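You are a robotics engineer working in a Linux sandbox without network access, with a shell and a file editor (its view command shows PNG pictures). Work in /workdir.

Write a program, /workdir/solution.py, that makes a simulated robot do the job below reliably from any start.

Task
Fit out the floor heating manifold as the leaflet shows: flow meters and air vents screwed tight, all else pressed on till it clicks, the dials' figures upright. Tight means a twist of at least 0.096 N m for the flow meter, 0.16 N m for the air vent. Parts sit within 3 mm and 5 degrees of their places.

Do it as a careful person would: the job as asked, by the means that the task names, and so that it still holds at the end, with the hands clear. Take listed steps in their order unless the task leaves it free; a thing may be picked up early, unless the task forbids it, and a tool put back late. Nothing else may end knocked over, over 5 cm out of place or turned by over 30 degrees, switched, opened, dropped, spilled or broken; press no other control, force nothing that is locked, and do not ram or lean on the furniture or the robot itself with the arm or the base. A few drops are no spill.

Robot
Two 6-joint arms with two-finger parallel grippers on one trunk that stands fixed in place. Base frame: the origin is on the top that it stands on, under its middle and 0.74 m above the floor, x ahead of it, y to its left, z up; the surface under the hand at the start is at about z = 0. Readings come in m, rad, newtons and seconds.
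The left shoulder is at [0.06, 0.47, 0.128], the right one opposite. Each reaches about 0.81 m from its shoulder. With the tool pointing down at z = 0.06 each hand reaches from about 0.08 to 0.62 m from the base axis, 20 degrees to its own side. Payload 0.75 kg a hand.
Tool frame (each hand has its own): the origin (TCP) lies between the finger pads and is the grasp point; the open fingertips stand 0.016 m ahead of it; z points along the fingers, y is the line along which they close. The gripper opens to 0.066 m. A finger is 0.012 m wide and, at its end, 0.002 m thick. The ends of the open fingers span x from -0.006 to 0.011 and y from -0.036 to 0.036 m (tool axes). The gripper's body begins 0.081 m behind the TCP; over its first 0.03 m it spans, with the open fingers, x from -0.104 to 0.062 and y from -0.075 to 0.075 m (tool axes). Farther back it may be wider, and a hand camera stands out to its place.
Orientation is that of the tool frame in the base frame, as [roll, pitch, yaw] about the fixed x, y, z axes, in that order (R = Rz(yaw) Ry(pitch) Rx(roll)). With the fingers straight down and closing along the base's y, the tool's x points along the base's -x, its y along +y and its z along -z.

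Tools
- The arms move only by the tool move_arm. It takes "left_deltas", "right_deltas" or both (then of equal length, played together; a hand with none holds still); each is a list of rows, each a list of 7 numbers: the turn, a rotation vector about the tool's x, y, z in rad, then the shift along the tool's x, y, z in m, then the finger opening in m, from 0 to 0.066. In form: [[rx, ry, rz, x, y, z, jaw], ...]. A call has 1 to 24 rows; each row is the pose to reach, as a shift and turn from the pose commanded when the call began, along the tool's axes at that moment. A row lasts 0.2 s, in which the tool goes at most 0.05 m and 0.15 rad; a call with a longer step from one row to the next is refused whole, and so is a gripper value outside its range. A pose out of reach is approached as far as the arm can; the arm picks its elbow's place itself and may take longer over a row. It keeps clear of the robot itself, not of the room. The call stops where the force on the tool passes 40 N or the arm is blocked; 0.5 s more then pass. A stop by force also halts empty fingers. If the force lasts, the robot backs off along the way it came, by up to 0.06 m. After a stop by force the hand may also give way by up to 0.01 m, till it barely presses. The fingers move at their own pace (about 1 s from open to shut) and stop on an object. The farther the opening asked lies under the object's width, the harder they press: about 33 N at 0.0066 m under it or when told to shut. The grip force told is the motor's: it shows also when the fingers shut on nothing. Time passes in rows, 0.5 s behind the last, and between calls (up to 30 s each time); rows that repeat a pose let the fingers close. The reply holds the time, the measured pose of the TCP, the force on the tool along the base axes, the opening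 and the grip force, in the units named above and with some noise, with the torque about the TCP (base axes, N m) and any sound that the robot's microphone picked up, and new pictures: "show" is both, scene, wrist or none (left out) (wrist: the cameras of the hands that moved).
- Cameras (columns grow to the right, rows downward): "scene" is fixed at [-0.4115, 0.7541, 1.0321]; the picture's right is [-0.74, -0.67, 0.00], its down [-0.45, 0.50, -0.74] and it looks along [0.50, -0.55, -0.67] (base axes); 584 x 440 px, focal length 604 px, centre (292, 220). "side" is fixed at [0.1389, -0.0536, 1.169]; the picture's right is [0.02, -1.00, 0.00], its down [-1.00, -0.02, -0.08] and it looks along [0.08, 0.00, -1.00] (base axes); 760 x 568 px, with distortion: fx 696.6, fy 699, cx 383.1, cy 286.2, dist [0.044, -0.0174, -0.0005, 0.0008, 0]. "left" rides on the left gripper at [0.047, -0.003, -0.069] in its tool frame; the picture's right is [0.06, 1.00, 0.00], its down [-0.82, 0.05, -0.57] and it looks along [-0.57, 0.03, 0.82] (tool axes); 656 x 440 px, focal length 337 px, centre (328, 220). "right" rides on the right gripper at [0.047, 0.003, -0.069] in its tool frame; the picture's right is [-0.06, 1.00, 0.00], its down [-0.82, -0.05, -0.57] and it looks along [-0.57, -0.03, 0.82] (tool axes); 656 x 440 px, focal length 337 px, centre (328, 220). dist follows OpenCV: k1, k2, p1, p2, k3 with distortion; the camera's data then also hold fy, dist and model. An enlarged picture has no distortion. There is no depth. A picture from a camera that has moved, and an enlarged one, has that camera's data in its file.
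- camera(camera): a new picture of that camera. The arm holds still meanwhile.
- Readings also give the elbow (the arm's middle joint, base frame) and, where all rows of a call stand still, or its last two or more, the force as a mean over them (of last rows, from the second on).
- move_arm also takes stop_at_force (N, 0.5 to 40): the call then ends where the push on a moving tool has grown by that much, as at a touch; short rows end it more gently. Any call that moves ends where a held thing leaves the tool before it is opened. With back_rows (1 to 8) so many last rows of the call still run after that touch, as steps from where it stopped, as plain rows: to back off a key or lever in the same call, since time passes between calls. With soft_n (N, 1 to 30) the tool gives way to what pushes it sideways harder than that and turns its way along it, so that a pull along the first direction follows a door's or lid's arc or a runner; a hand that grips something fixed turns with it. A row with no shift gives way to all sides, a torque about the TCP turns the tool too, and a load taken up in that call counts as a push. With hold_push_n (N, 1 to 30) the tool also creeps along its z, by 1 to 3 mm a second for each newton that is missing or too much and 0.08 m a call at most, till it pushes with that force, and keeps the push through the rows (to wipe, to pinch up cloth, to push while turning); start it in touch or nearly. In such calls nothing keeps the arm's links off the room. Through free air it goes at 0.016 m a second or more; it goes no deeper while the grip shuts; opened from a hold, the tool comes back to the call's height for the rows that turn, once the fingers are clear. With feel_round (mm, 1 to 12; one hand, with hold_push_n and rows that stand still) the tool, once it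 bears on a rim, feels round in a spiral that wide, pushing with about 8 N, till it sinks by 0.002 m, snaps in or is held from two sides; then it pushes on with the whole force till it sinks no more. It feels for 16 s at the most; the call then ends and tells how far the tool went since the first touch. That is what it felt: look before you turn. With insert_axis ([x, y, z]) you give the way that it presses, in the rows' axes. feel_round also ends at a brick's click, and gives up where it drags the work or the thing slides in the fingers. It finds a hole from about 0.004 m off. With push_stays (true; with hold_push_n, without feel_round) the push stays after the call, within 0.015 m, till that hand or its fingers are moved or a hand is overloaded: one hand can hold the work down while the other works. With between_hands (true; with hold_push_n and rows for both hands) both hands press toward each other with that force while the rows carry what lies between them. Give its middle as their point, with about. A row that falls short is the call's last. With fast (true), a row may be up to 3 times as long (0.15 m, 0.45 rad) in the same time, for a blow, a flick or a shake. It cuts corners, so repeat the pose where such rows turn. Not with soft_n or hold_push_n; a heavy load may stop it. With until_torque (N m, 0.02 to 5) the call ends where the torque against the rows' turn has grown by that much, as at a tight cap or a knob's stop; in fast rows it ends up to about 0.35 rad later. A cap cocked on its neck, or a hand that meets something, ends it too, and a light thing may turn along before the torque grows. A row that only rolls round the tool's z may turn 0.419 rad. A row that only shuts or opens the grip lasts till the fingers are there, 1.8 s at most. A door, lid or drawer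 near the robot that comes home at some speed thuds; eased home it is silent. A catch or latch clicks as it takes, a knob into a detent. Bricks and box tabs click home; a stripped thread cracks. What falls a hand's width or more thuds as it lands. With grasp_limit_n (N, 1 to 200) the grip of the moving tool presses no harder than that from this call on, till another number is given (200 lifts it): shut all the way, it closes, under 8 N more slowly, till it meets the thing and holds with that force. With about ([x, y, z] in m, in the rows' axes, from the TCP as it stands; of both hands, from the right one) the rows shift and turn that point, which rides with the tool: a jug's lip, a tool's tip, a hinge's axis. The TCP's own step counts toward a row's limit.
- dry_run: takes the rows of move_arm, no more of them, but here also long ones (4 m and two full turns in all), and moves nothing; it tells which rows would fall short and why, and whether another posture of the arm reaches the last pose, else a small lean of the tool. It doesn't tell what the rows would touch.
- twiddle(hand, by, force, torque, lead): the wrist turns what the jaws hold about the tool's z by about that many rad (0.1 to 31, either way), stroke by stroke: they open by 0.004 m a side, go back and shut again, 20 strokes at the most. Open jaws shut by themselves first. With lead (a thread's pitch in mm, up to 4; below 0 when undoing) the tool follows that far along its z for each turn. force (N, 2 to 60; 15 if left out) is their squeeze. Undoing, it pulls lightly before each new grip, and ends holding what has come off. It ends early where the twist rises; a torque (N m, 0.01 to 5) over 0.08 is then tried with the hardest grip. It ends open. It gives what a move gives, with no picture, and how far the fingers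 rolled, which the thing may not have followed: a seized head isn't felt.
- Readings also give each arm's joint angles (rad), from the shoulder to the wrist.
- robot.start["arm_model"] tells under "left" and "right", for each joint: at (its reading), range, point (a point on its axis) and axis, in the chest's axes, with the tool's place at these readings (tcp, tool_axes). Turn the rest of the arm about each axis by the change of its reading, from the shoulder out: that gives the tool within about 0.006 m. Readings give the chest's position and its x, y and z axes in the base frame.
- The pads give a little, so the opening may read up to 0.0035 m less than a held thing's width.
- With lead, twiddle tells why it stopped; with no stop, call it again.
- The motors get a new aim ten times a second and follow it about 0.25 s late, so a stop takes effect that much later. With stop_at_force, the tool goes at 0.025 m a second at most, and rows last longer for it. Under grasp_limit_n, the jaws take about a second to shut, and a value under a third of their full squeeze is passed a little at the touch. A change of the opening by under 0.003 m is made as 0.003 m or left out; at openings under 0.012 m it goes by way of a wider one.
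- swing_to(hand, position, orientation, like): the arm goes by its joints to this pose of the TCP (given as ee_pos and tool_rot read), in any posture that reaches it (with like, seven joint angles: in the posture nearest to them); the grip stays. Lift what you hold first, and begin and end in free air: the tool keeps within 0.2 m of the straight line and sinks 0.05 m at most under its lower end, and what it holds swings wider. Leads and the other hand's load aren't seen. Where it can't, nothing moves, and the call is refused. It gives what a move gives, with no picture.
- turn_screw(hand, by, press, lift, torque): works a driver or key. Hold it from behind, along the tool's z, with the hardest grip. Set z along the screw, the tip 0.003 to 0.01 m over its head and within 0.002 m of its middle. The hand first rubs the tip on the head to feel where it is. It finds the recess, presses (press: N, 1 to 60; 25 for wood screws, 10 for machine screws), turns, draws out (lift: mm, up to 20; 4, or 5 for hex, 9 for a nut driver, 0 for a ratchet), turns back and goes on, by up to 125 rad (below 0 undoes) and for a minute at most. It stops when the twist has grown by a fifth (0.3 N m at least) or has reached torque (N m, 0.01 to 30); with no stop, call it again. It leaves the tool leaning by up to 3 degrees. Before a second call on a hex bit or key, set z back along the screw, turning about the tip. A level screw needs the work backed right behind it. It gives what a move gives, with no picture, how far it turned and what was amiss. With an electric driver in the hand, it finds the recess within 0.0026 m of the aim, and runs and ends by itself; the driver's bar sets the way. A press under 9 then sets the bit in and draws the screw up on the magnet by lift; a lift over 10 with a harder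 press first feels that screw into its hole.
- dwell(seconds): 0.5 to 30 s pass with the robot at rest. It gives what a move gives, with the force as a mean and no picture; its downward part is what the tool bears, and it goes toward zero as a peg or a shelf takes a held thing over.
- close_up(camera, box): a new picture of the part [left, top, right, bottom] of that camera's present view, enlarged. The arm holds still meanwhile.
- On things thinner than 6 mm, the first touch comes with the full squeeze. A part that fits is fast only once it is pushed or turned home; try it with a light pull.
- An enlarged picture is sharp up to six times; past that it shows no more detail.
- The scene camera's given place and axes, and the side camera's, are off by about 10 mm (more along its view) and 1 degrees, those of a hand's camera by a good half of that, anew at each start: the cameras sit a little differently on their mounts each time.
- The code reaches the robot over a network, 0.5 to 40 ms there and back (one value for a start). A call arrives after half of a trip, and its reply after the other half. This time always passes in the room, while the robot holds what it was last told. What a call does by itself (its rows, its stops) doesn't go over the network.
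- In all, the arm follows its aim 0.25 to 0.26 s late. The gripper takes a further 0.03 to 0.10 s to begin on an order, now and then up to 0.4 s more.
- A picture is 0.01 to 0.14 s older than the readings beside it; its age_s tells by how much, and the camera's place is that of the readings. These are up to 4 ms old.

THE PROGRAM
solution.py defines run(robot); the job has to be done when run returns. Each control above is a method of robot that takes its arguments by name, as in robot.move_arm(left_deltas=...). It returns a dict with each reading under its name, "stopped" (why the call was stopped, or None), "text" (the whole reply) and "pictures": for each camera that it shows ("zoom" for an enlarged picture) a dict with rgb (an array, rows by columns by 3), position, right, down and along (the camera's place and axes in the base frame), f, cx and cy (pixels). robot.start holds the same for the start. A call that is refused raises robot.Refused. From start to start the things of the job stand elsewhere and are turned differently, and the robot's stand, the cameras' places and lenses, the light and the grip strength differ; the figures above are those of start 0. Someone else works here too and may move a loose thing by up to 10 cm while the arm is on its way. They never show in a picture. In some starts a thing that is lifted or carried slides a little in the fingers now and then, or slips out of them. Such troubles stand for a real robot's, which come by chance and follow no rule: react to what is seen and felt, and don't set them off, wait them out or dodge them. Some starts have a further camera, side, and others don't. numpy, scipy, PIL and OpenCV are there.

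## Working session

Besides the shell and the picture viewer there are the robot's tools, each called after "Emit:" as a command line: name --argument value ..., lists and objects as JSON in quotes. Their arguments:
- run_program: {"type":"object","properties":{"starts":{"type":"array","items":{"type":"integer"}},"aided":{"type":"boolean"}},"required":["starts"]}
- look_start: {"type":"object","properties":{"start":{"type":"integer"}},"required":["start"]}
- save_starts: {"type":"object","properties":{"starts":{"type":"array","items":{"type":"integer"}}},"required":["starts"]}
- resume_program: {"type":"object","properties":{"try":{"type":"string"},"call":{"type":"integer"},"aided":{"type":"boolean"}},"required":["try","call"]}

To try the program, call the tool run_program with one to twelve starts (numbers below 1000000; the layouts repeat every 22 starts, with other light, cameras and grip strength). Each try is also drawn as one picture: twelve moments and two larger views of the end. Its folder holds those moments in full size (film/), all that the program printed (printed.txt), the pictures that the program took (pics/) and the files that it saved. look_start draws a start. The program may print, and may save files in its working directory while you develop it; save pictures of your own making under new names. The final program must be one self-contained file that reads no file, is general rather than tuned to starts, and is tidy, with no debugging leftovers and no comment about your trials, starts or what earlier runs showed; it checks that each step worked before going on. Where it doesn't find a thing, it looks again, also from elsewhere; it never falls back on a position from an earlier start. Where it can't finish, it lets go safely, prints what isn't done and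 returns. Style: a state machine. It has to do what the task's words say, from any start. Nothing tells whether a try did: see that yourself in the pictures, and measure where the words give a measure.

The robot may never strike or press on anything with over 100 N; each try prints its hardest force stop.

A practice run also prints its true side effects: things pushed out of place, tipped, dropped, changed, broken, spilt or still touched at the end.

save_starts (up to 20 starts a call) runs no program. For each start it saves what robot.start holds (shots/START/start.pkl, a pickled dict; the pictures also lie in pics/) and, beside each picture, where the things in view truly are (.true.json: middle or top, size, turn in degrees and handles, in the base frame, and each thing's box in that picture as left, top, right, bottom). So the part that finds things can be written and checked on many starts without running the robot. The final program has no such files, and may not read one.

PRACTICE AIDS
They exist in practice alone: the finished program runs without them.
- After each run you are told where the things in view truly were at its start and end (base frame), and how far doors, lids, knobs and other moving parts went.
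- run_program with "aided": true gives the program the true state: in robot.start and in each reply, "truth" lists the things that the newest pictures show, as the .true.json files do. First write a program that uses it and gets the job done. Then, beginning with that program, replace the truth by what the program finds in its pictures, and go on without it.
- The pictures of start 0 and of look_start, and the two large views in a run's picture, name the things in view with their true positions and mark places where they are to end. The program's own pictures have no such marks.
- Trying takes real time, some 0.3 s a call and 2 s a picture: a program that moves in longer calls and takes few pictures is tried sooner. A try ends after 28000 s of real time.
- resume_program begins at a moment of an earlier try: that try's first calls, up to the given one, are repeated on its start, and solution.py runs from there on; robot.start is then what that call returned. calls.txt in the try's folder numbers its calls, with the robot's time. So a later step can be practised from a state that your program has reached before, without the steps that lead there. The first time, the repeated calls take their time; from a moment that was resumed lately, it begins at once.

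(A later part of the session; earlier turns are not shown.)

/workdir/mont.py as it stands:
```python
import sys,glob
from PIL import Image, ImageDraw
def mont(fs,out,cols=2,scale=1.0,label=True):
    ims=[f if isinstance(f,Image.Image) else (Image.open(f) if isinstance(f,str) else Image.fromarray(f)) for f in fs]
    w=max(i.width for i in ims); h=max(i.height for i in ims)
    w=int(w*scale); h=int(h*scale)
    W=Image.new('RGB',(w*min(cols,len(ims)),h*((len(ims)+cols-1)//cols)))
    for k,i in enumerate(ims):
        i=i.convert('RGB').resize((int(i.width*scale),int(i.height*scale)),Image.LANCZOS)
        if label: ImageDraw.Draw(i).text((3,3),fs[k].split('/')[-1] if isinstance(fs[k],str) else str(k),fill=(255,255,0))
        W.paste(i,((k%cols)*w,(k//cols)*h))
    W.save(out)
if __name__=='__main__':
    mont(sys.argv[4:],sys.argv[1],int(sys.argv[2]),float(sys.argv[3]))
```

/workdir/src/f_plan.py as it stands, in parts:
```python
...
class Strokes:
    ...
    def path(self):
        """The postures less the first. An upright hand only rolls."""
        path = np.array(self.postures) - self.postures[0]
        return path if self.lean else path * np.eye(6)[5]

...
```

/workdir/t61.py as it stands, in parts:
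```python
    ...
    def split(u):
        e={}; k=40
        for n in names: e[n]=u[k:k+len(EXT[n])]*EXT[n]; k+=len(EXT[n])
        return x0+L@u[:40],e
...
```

View /workdir/v/a.png

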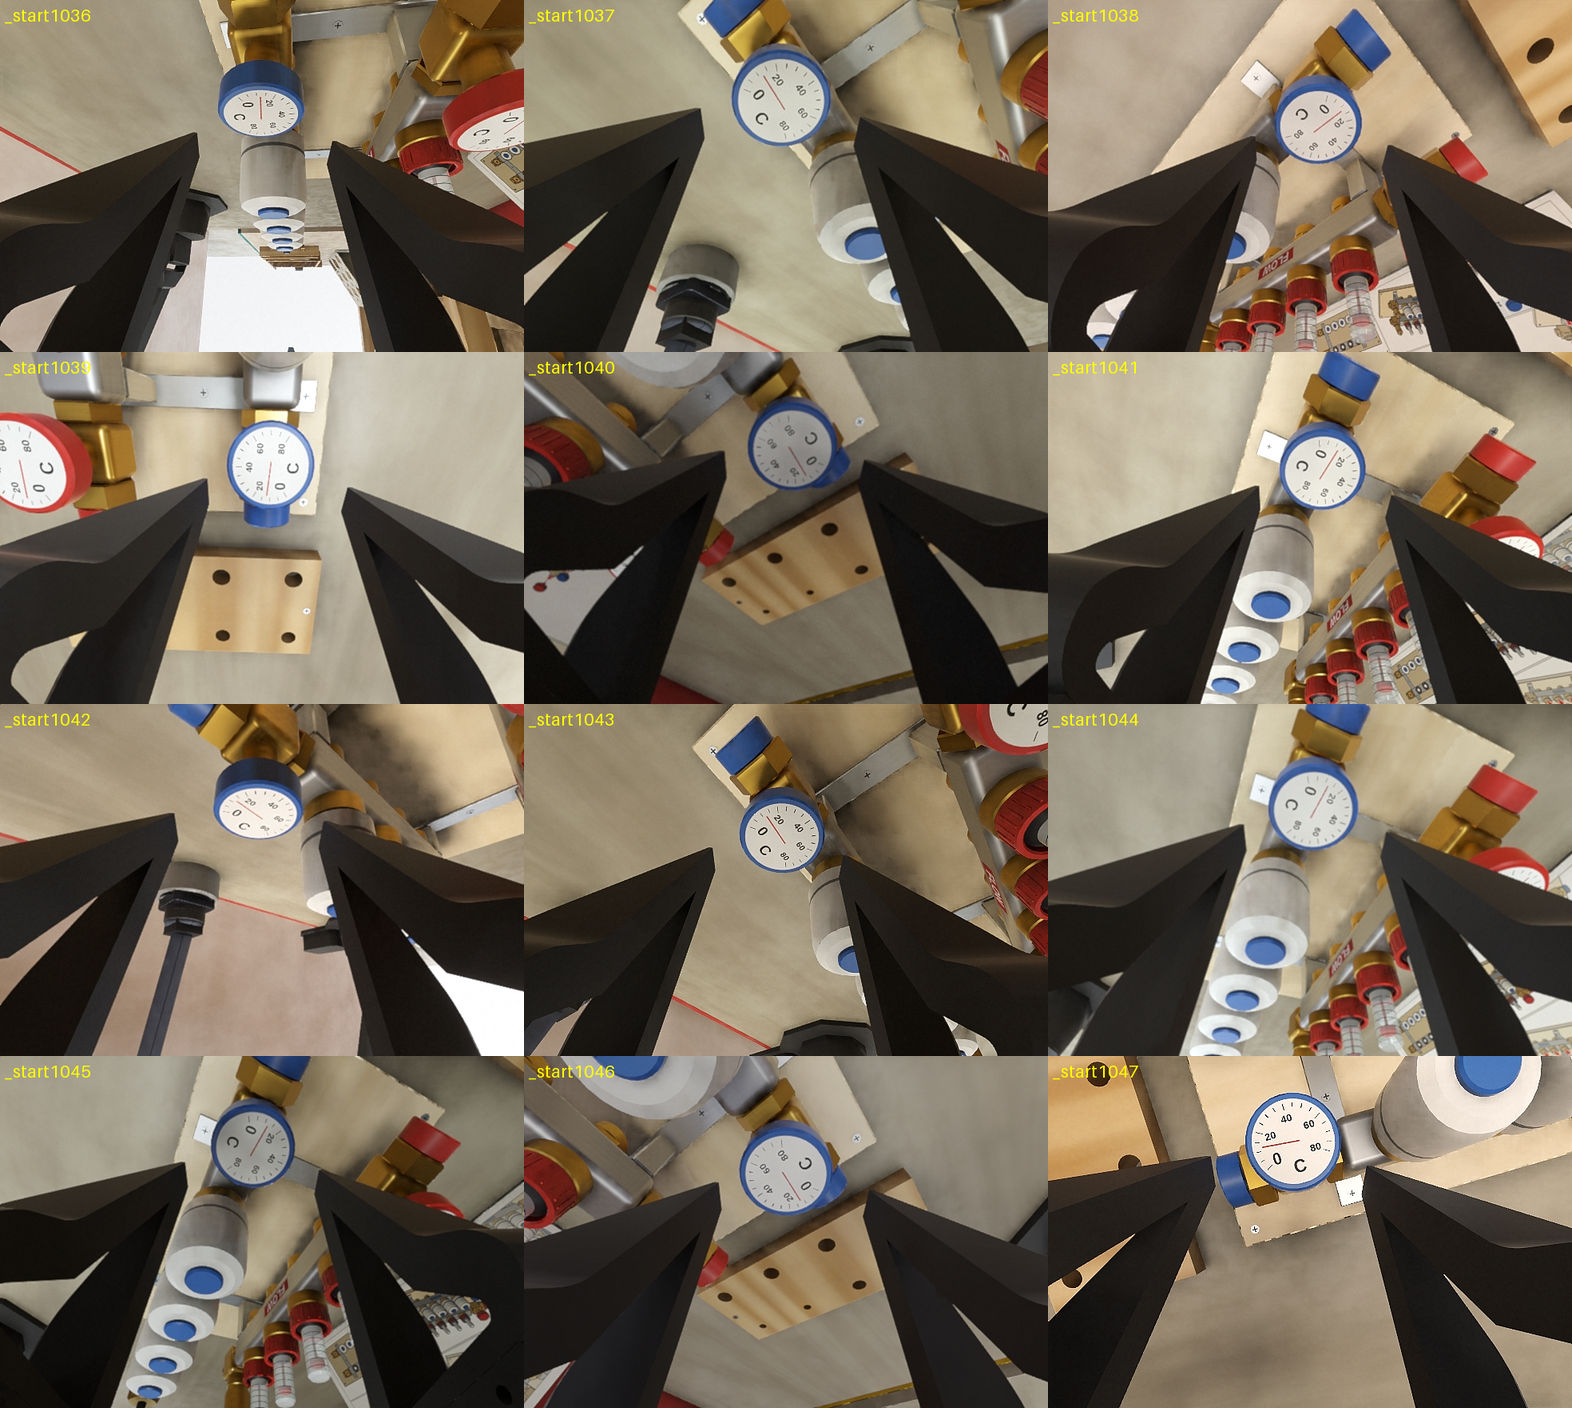

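View /workdir/v/b.png

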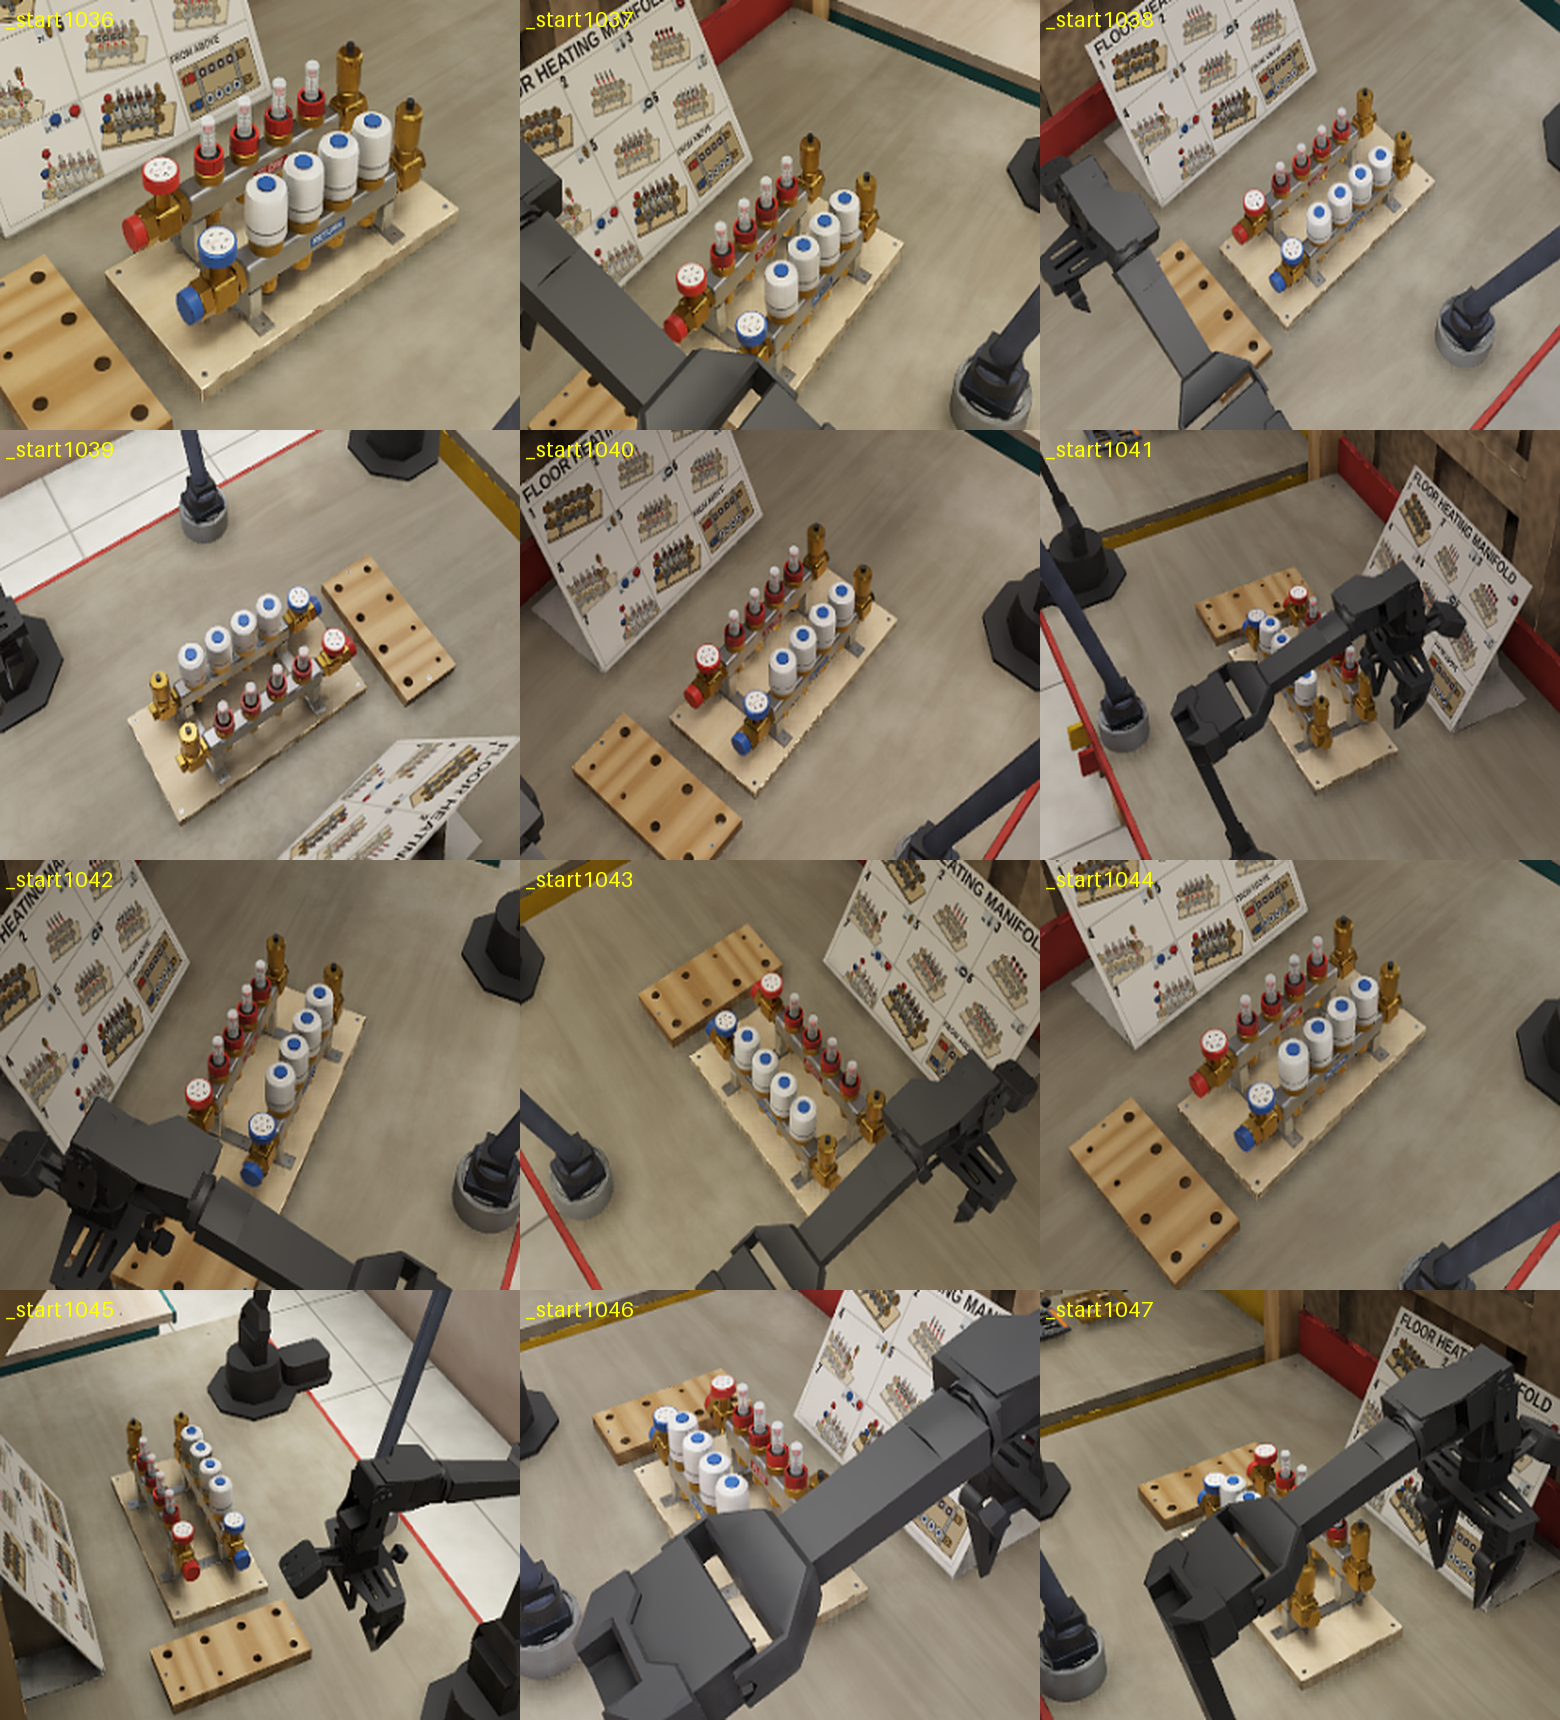

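```bash
cd /workdir && for s in 1041 1046 1047; do d=$(ls -d runs/048_start$s); echo $d; ls $d; ls $d/film; ls $d/pics | tail -8; ls $d/pics | wc -l; done; cat runs/048_start1047/printed.txt | tail -70
```

```text
runs/048_start1041
calls.txt
film
film.png
pics
printed.txt
solution.py
00_0s.png
01_62s.png
02_108s.png
03_196s.png
04_312s.png
05_481s.png
06_704s.png
07_868s.png
08_1070s.png
09_1386s.png
10_1706s.png
11_2078s.png
952_right.json
952_right.png
959_right.json
959_right.png
962_right.json
962_right.png
966_right.json
966_right.png
422
runs/048_start1046
calls.txt
film
film.png
pics
printed.txt
solution.py
00_0s.png
01_62s.png
02_108s.png
03_167s.png
04_259s.png
05_403s.png
06_619s.png
07_762s.png
08_938s.png
09_1156s.png
10_1427s.png
11_1714s.png
981_right.json
981_right.png
988_right.json
988_right.png
991_right.json
991_right.png
996_right.json
996_right.png
372
runs/048_start1047
calls.txt
film
film.png
pics
printed.txt
solution.py
00_0s.png
01_62s.png
02_110s.png
03_180s.png
04_283s.png
05_437s.png
06_601s.png
07_786s.png
08_970s.png
09_1201s.png
10_1484s.png
11_1767s.png
980_right.json
980_right.png
987_right.json
987_right.png
990_right.json
990_right.png
994_right.json
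994_right.png
350
The manifold is fitted out.
```

```bash
cd /workdir && python3 - <<'P'
import glob,os
from mont import mont
from PIL import Image, ImageDraw
ims=[]
for s in (1041,1046,1047):
    d='/workdir/runs/048_start%d'%s
    for f in sorted(glob.glob(d+'/film/*.png'))[-2:]:
        im=Image.open(f).convert('RGB'); print(im.size)
    fs=sorted(glob.glob(d+'/pics/*.png'),key=lambda f:int(os.path.basename(f).split('_')[0]))
    print([os.path.basename(f) for f in fs[-60:]])
P
```

```text
(640, 400)
(640, 400)
['1341_right.png', '1356_right.png', '1359_right.png', '1362_right.png', '1369_right.png', '1372_right.png', '1378_right.png', '1390_right.png', '1393_right.png', '1396_right.png', '1402_right.png', '1405_right.png', '1408_right.png', '1421_right.png', '1424_right.png', '1427_right.png', '1434_right.png', '1437_right.png', '1443_right.png', '1457_right.png', '1461_right.png', '1464_right.png', '1470_right.png', '1473_right.png', '1476_right.png', '1490_right.png', '1493_right.png', '1496_right.png', '1503_right.png', '1506_right.png', '1511_right.png', '1521_right.png', '1524_right.png', '1527_right.png', '1533_right.png', '1536_right.png', '1540_right.png', '1552_right.png', '1555_right.png', '1558_right.png', '1561_right.png', '1570_right.png', '1575_right.png', '1579_right.png', '1595_right.png', '1600_left.png', '1616_left.png', '1619_left.png', '1622_left.png', '1625_left.png', '1632_left.png', '1636_left.png', '1643_left.png', '1646_left.png', '1649_left.png', '1652_left.png', '1658_left.png', '1661_left.png', '1667_left.png', '1683_left.png']
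(640, 400)
(640, 400)
['1028_left.png', '1031_left.png', '1034_left.png', '1049_left.png', '1054_right.png', '1057_right.png', '1065_right.png', '1069_right.png', '1073_right.png', '1089_right.png', '1092_right.png', '1095_right.png', '1103_right.png', '1106_right.png', '1111_right.png', '1125_right.png', '1129_right.png', '1132_right.png', '1141_right.png', '1144_right.png', '1148_right.png', '1160_right.png', '1163_right.png', '1166_right.png', '1174_right.png', '1178_right.png', '1184_right.png', '1198_right.png', '1201_right.png', '1204_right.png', '1207_right.png', '1211_right.png', '1214_right.png', '1217_right.png', '1221_right.png', '1224_right.png', '1227_right.png', '1233_right.png', '1237_right.png', '1241_right.png', '1262_right.png', '1265_right.png', '1270_left.png', '1275_right.png', '1278_right.png', '1283_left.png', '1286_left.png', '1289_left.png', '1292_left.png', '1298_left.png', '1301_left.png', '1304_left.png', '1322_left.png', '1326_left.png', '1329_left.png', '1332_left.png', '1341_left.png', '1344_left.png', '1347_left.png', '1362_left.png']
(640, 400)
(640, 400)
['1021_right.png', '1025_right.png', '1030_right.png', '1043_right.png', '1048_left.png', '1051_left.png', '1056_right.png', '1061_left.png', '1066_right.png', '1069_right.png', '1073_right.png', '1076_right.png', '1079_right.png', '1084_left.png', '1087_left.png', '1092_right.png', '1095_right.png', '1098_right.png', '1104_right.png', '1107_right.png', '1113_right.png', '1128_right.png', '1131_right.png', '1134_right.png', '1141_right.png', '1144_right.png', '1148_right.png', '1159_right.png', '1162_right.png', '1165_right.png', '1171_right.png', '1174_right.png', '1177_right.png', '1189_right.png', '1192_right.png', '1195_right.png', '1202_right.png', '1206_right.png', '1212_right.png',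 '1231_right.png', '1234_right.png', '1237_right.png', '1243_right.png', '1247_right.png', '1250_right.png', '1264_right.png', '1269_left.png', '1272_left.png', '1275_left.png', '1284_left.png', '1287_left.png', '1291_left.png', '1309_left.png', '1312_left.png', '1315_left.png', '1318_left.png', '1324_left.png', '1329_left.png', '1332_left.png', '1347_left.png']
```

View /workdir/runs/048_start1047/film.png

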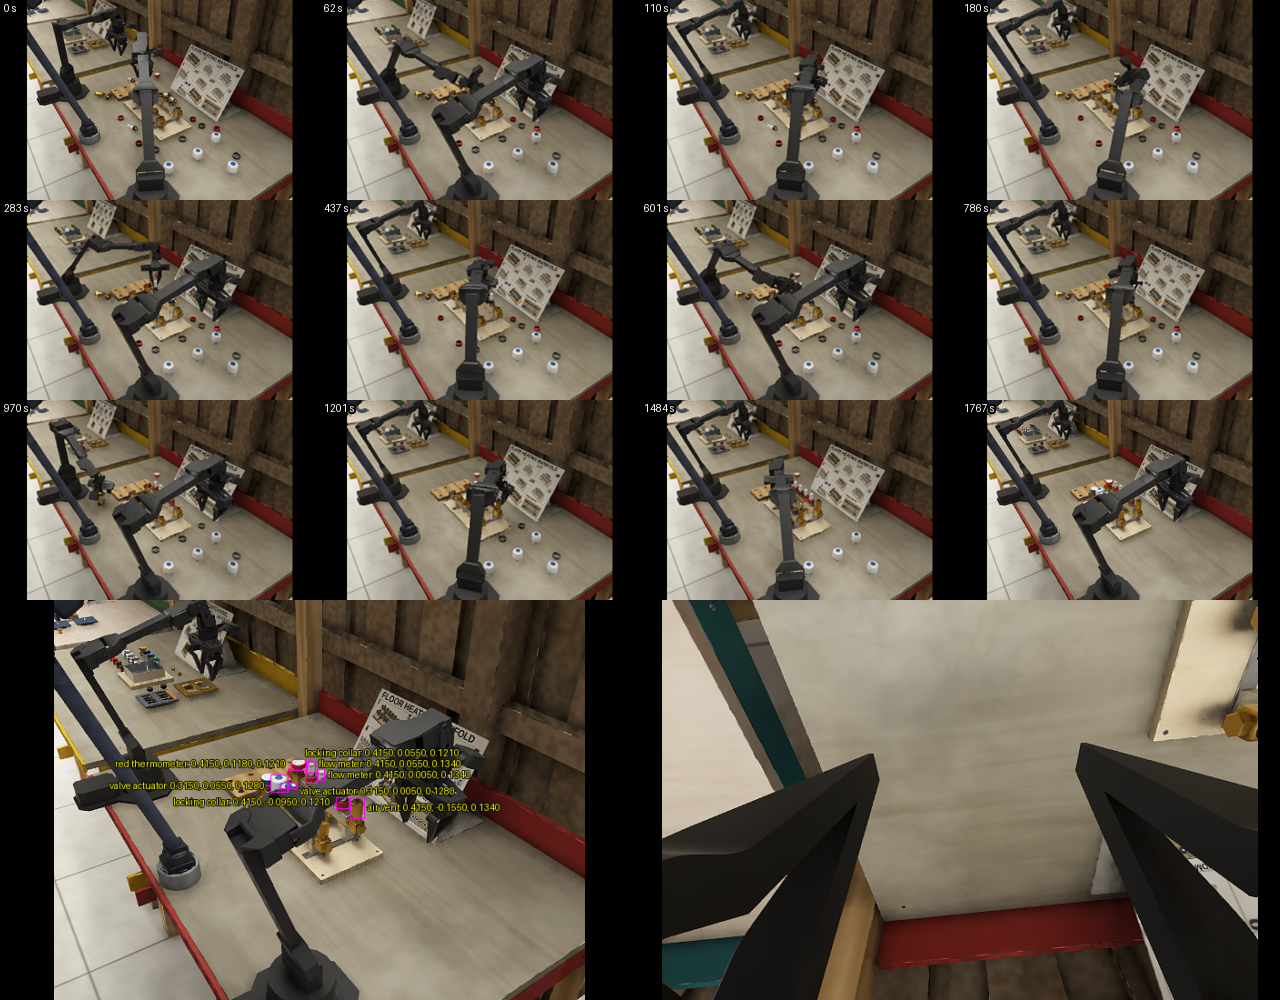

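```bash
cd /workdir && python3 - <<'P'
import glob,os
from mont import mont
from PIL import Image, ImageDraw
sel={1041:['1552_right','1570_right','1595_right','1632_left'],1046:['1198_right','1233_right','1262_right','1298_left'],1047:['1189_right','1243_right','1264_right','1284_left']}
ims=[]
for s,l in sel.items():
    for n in l:
        im=Image.open('/workdir/runs/048_start%d/pics/%s.png'%(s,n)).convert('RGB'); ImageDraw.Draw(im).text((5,5),'%d %s'%(s,n),fill=(255,255,0),font_size=22); ims.append(im)
mont(ims,'/workdir/v/c.png',4,0.75,False)
P
```

```text
(no output)
```

View /workdir/v/c.png

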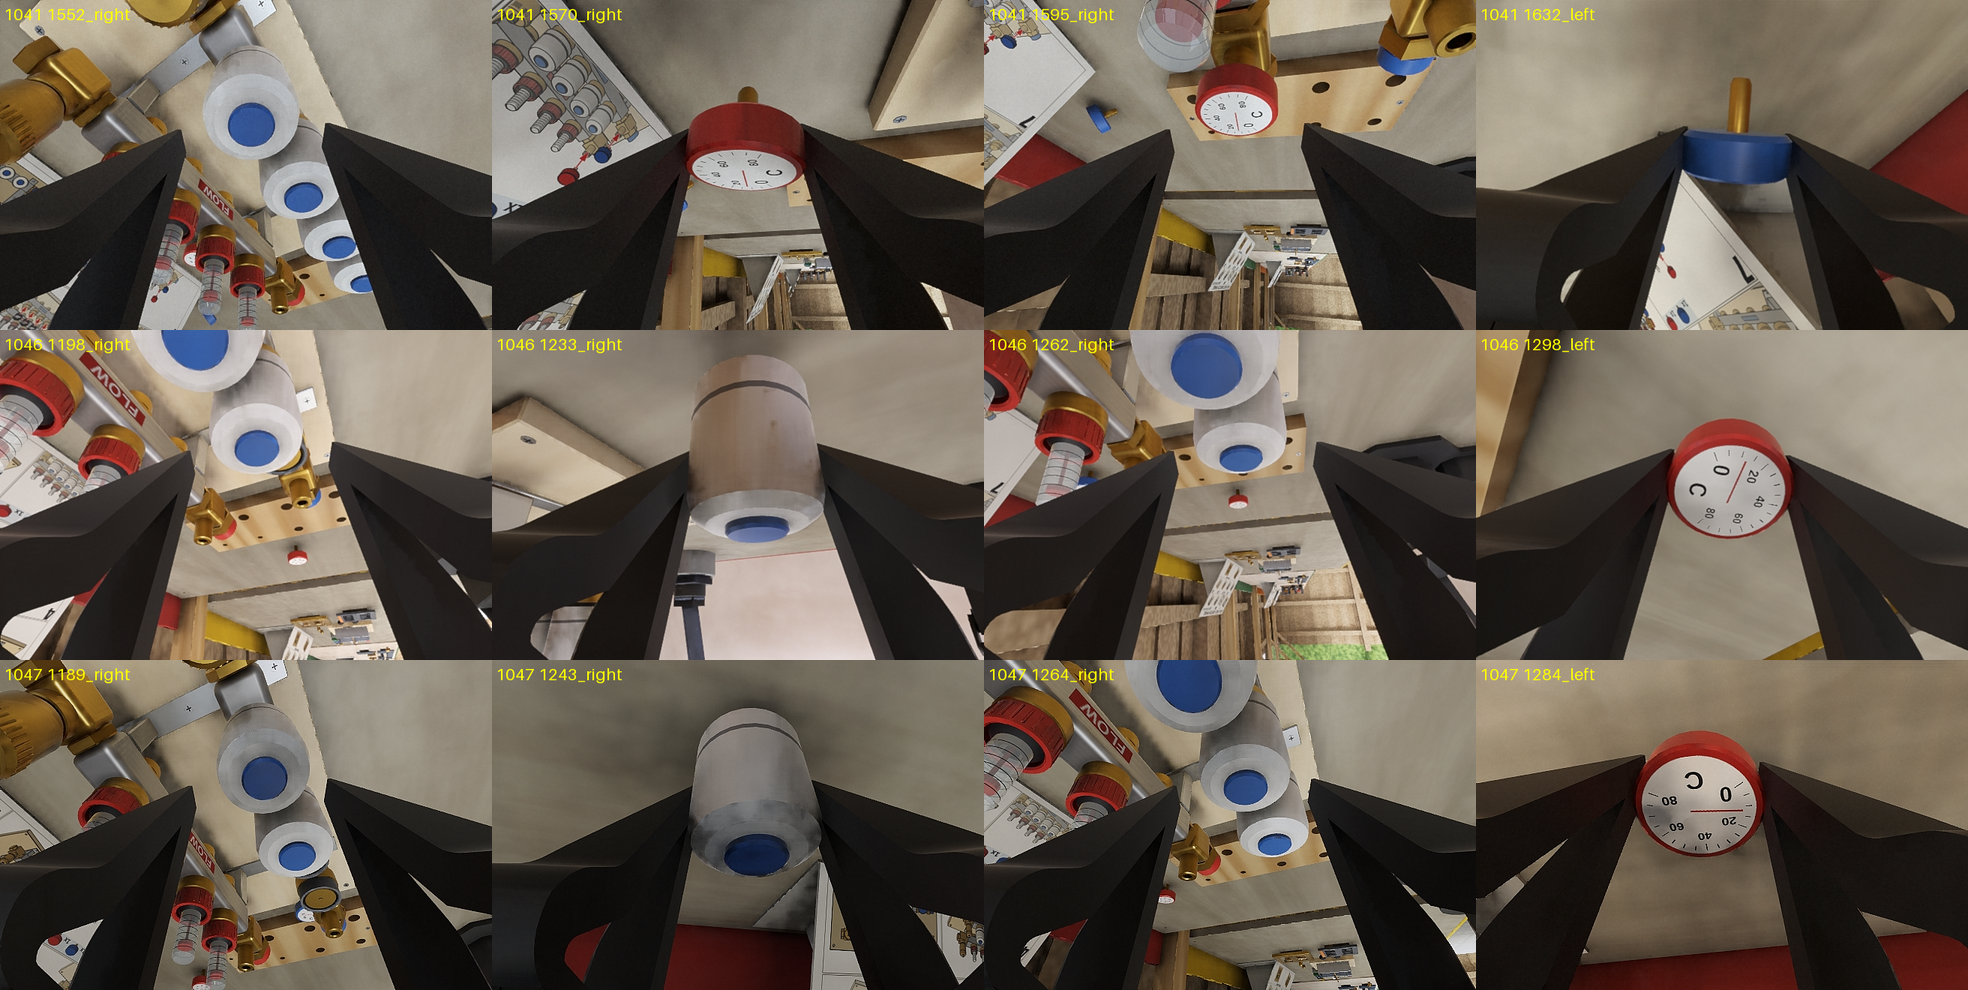

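```bash
cd /workdir && python3 - <<'P'
import glob,os
from mont import mont
from PIL import Image, ImageDraw
ims=[]
d='/workdir/runs/048_start1046'
for f in sorted(glob.glob(d+'/film/*.png'))[-4:-1]:
    im=Image.open(f).convert('RGB'); ims.append(im)
for n in ['1049_left','1089_right','1125_right']:
    im=Image.open(d+'/pics/%s.png'%n).convert('RGB'); ImageDraw.Draw(im).text((5,5),n,fill=(255,255,0),font_size=22); ims.append(im)
mont(ims,'/workdir/v/d.png',3,1,False)
P
```

```text
(no output)
```

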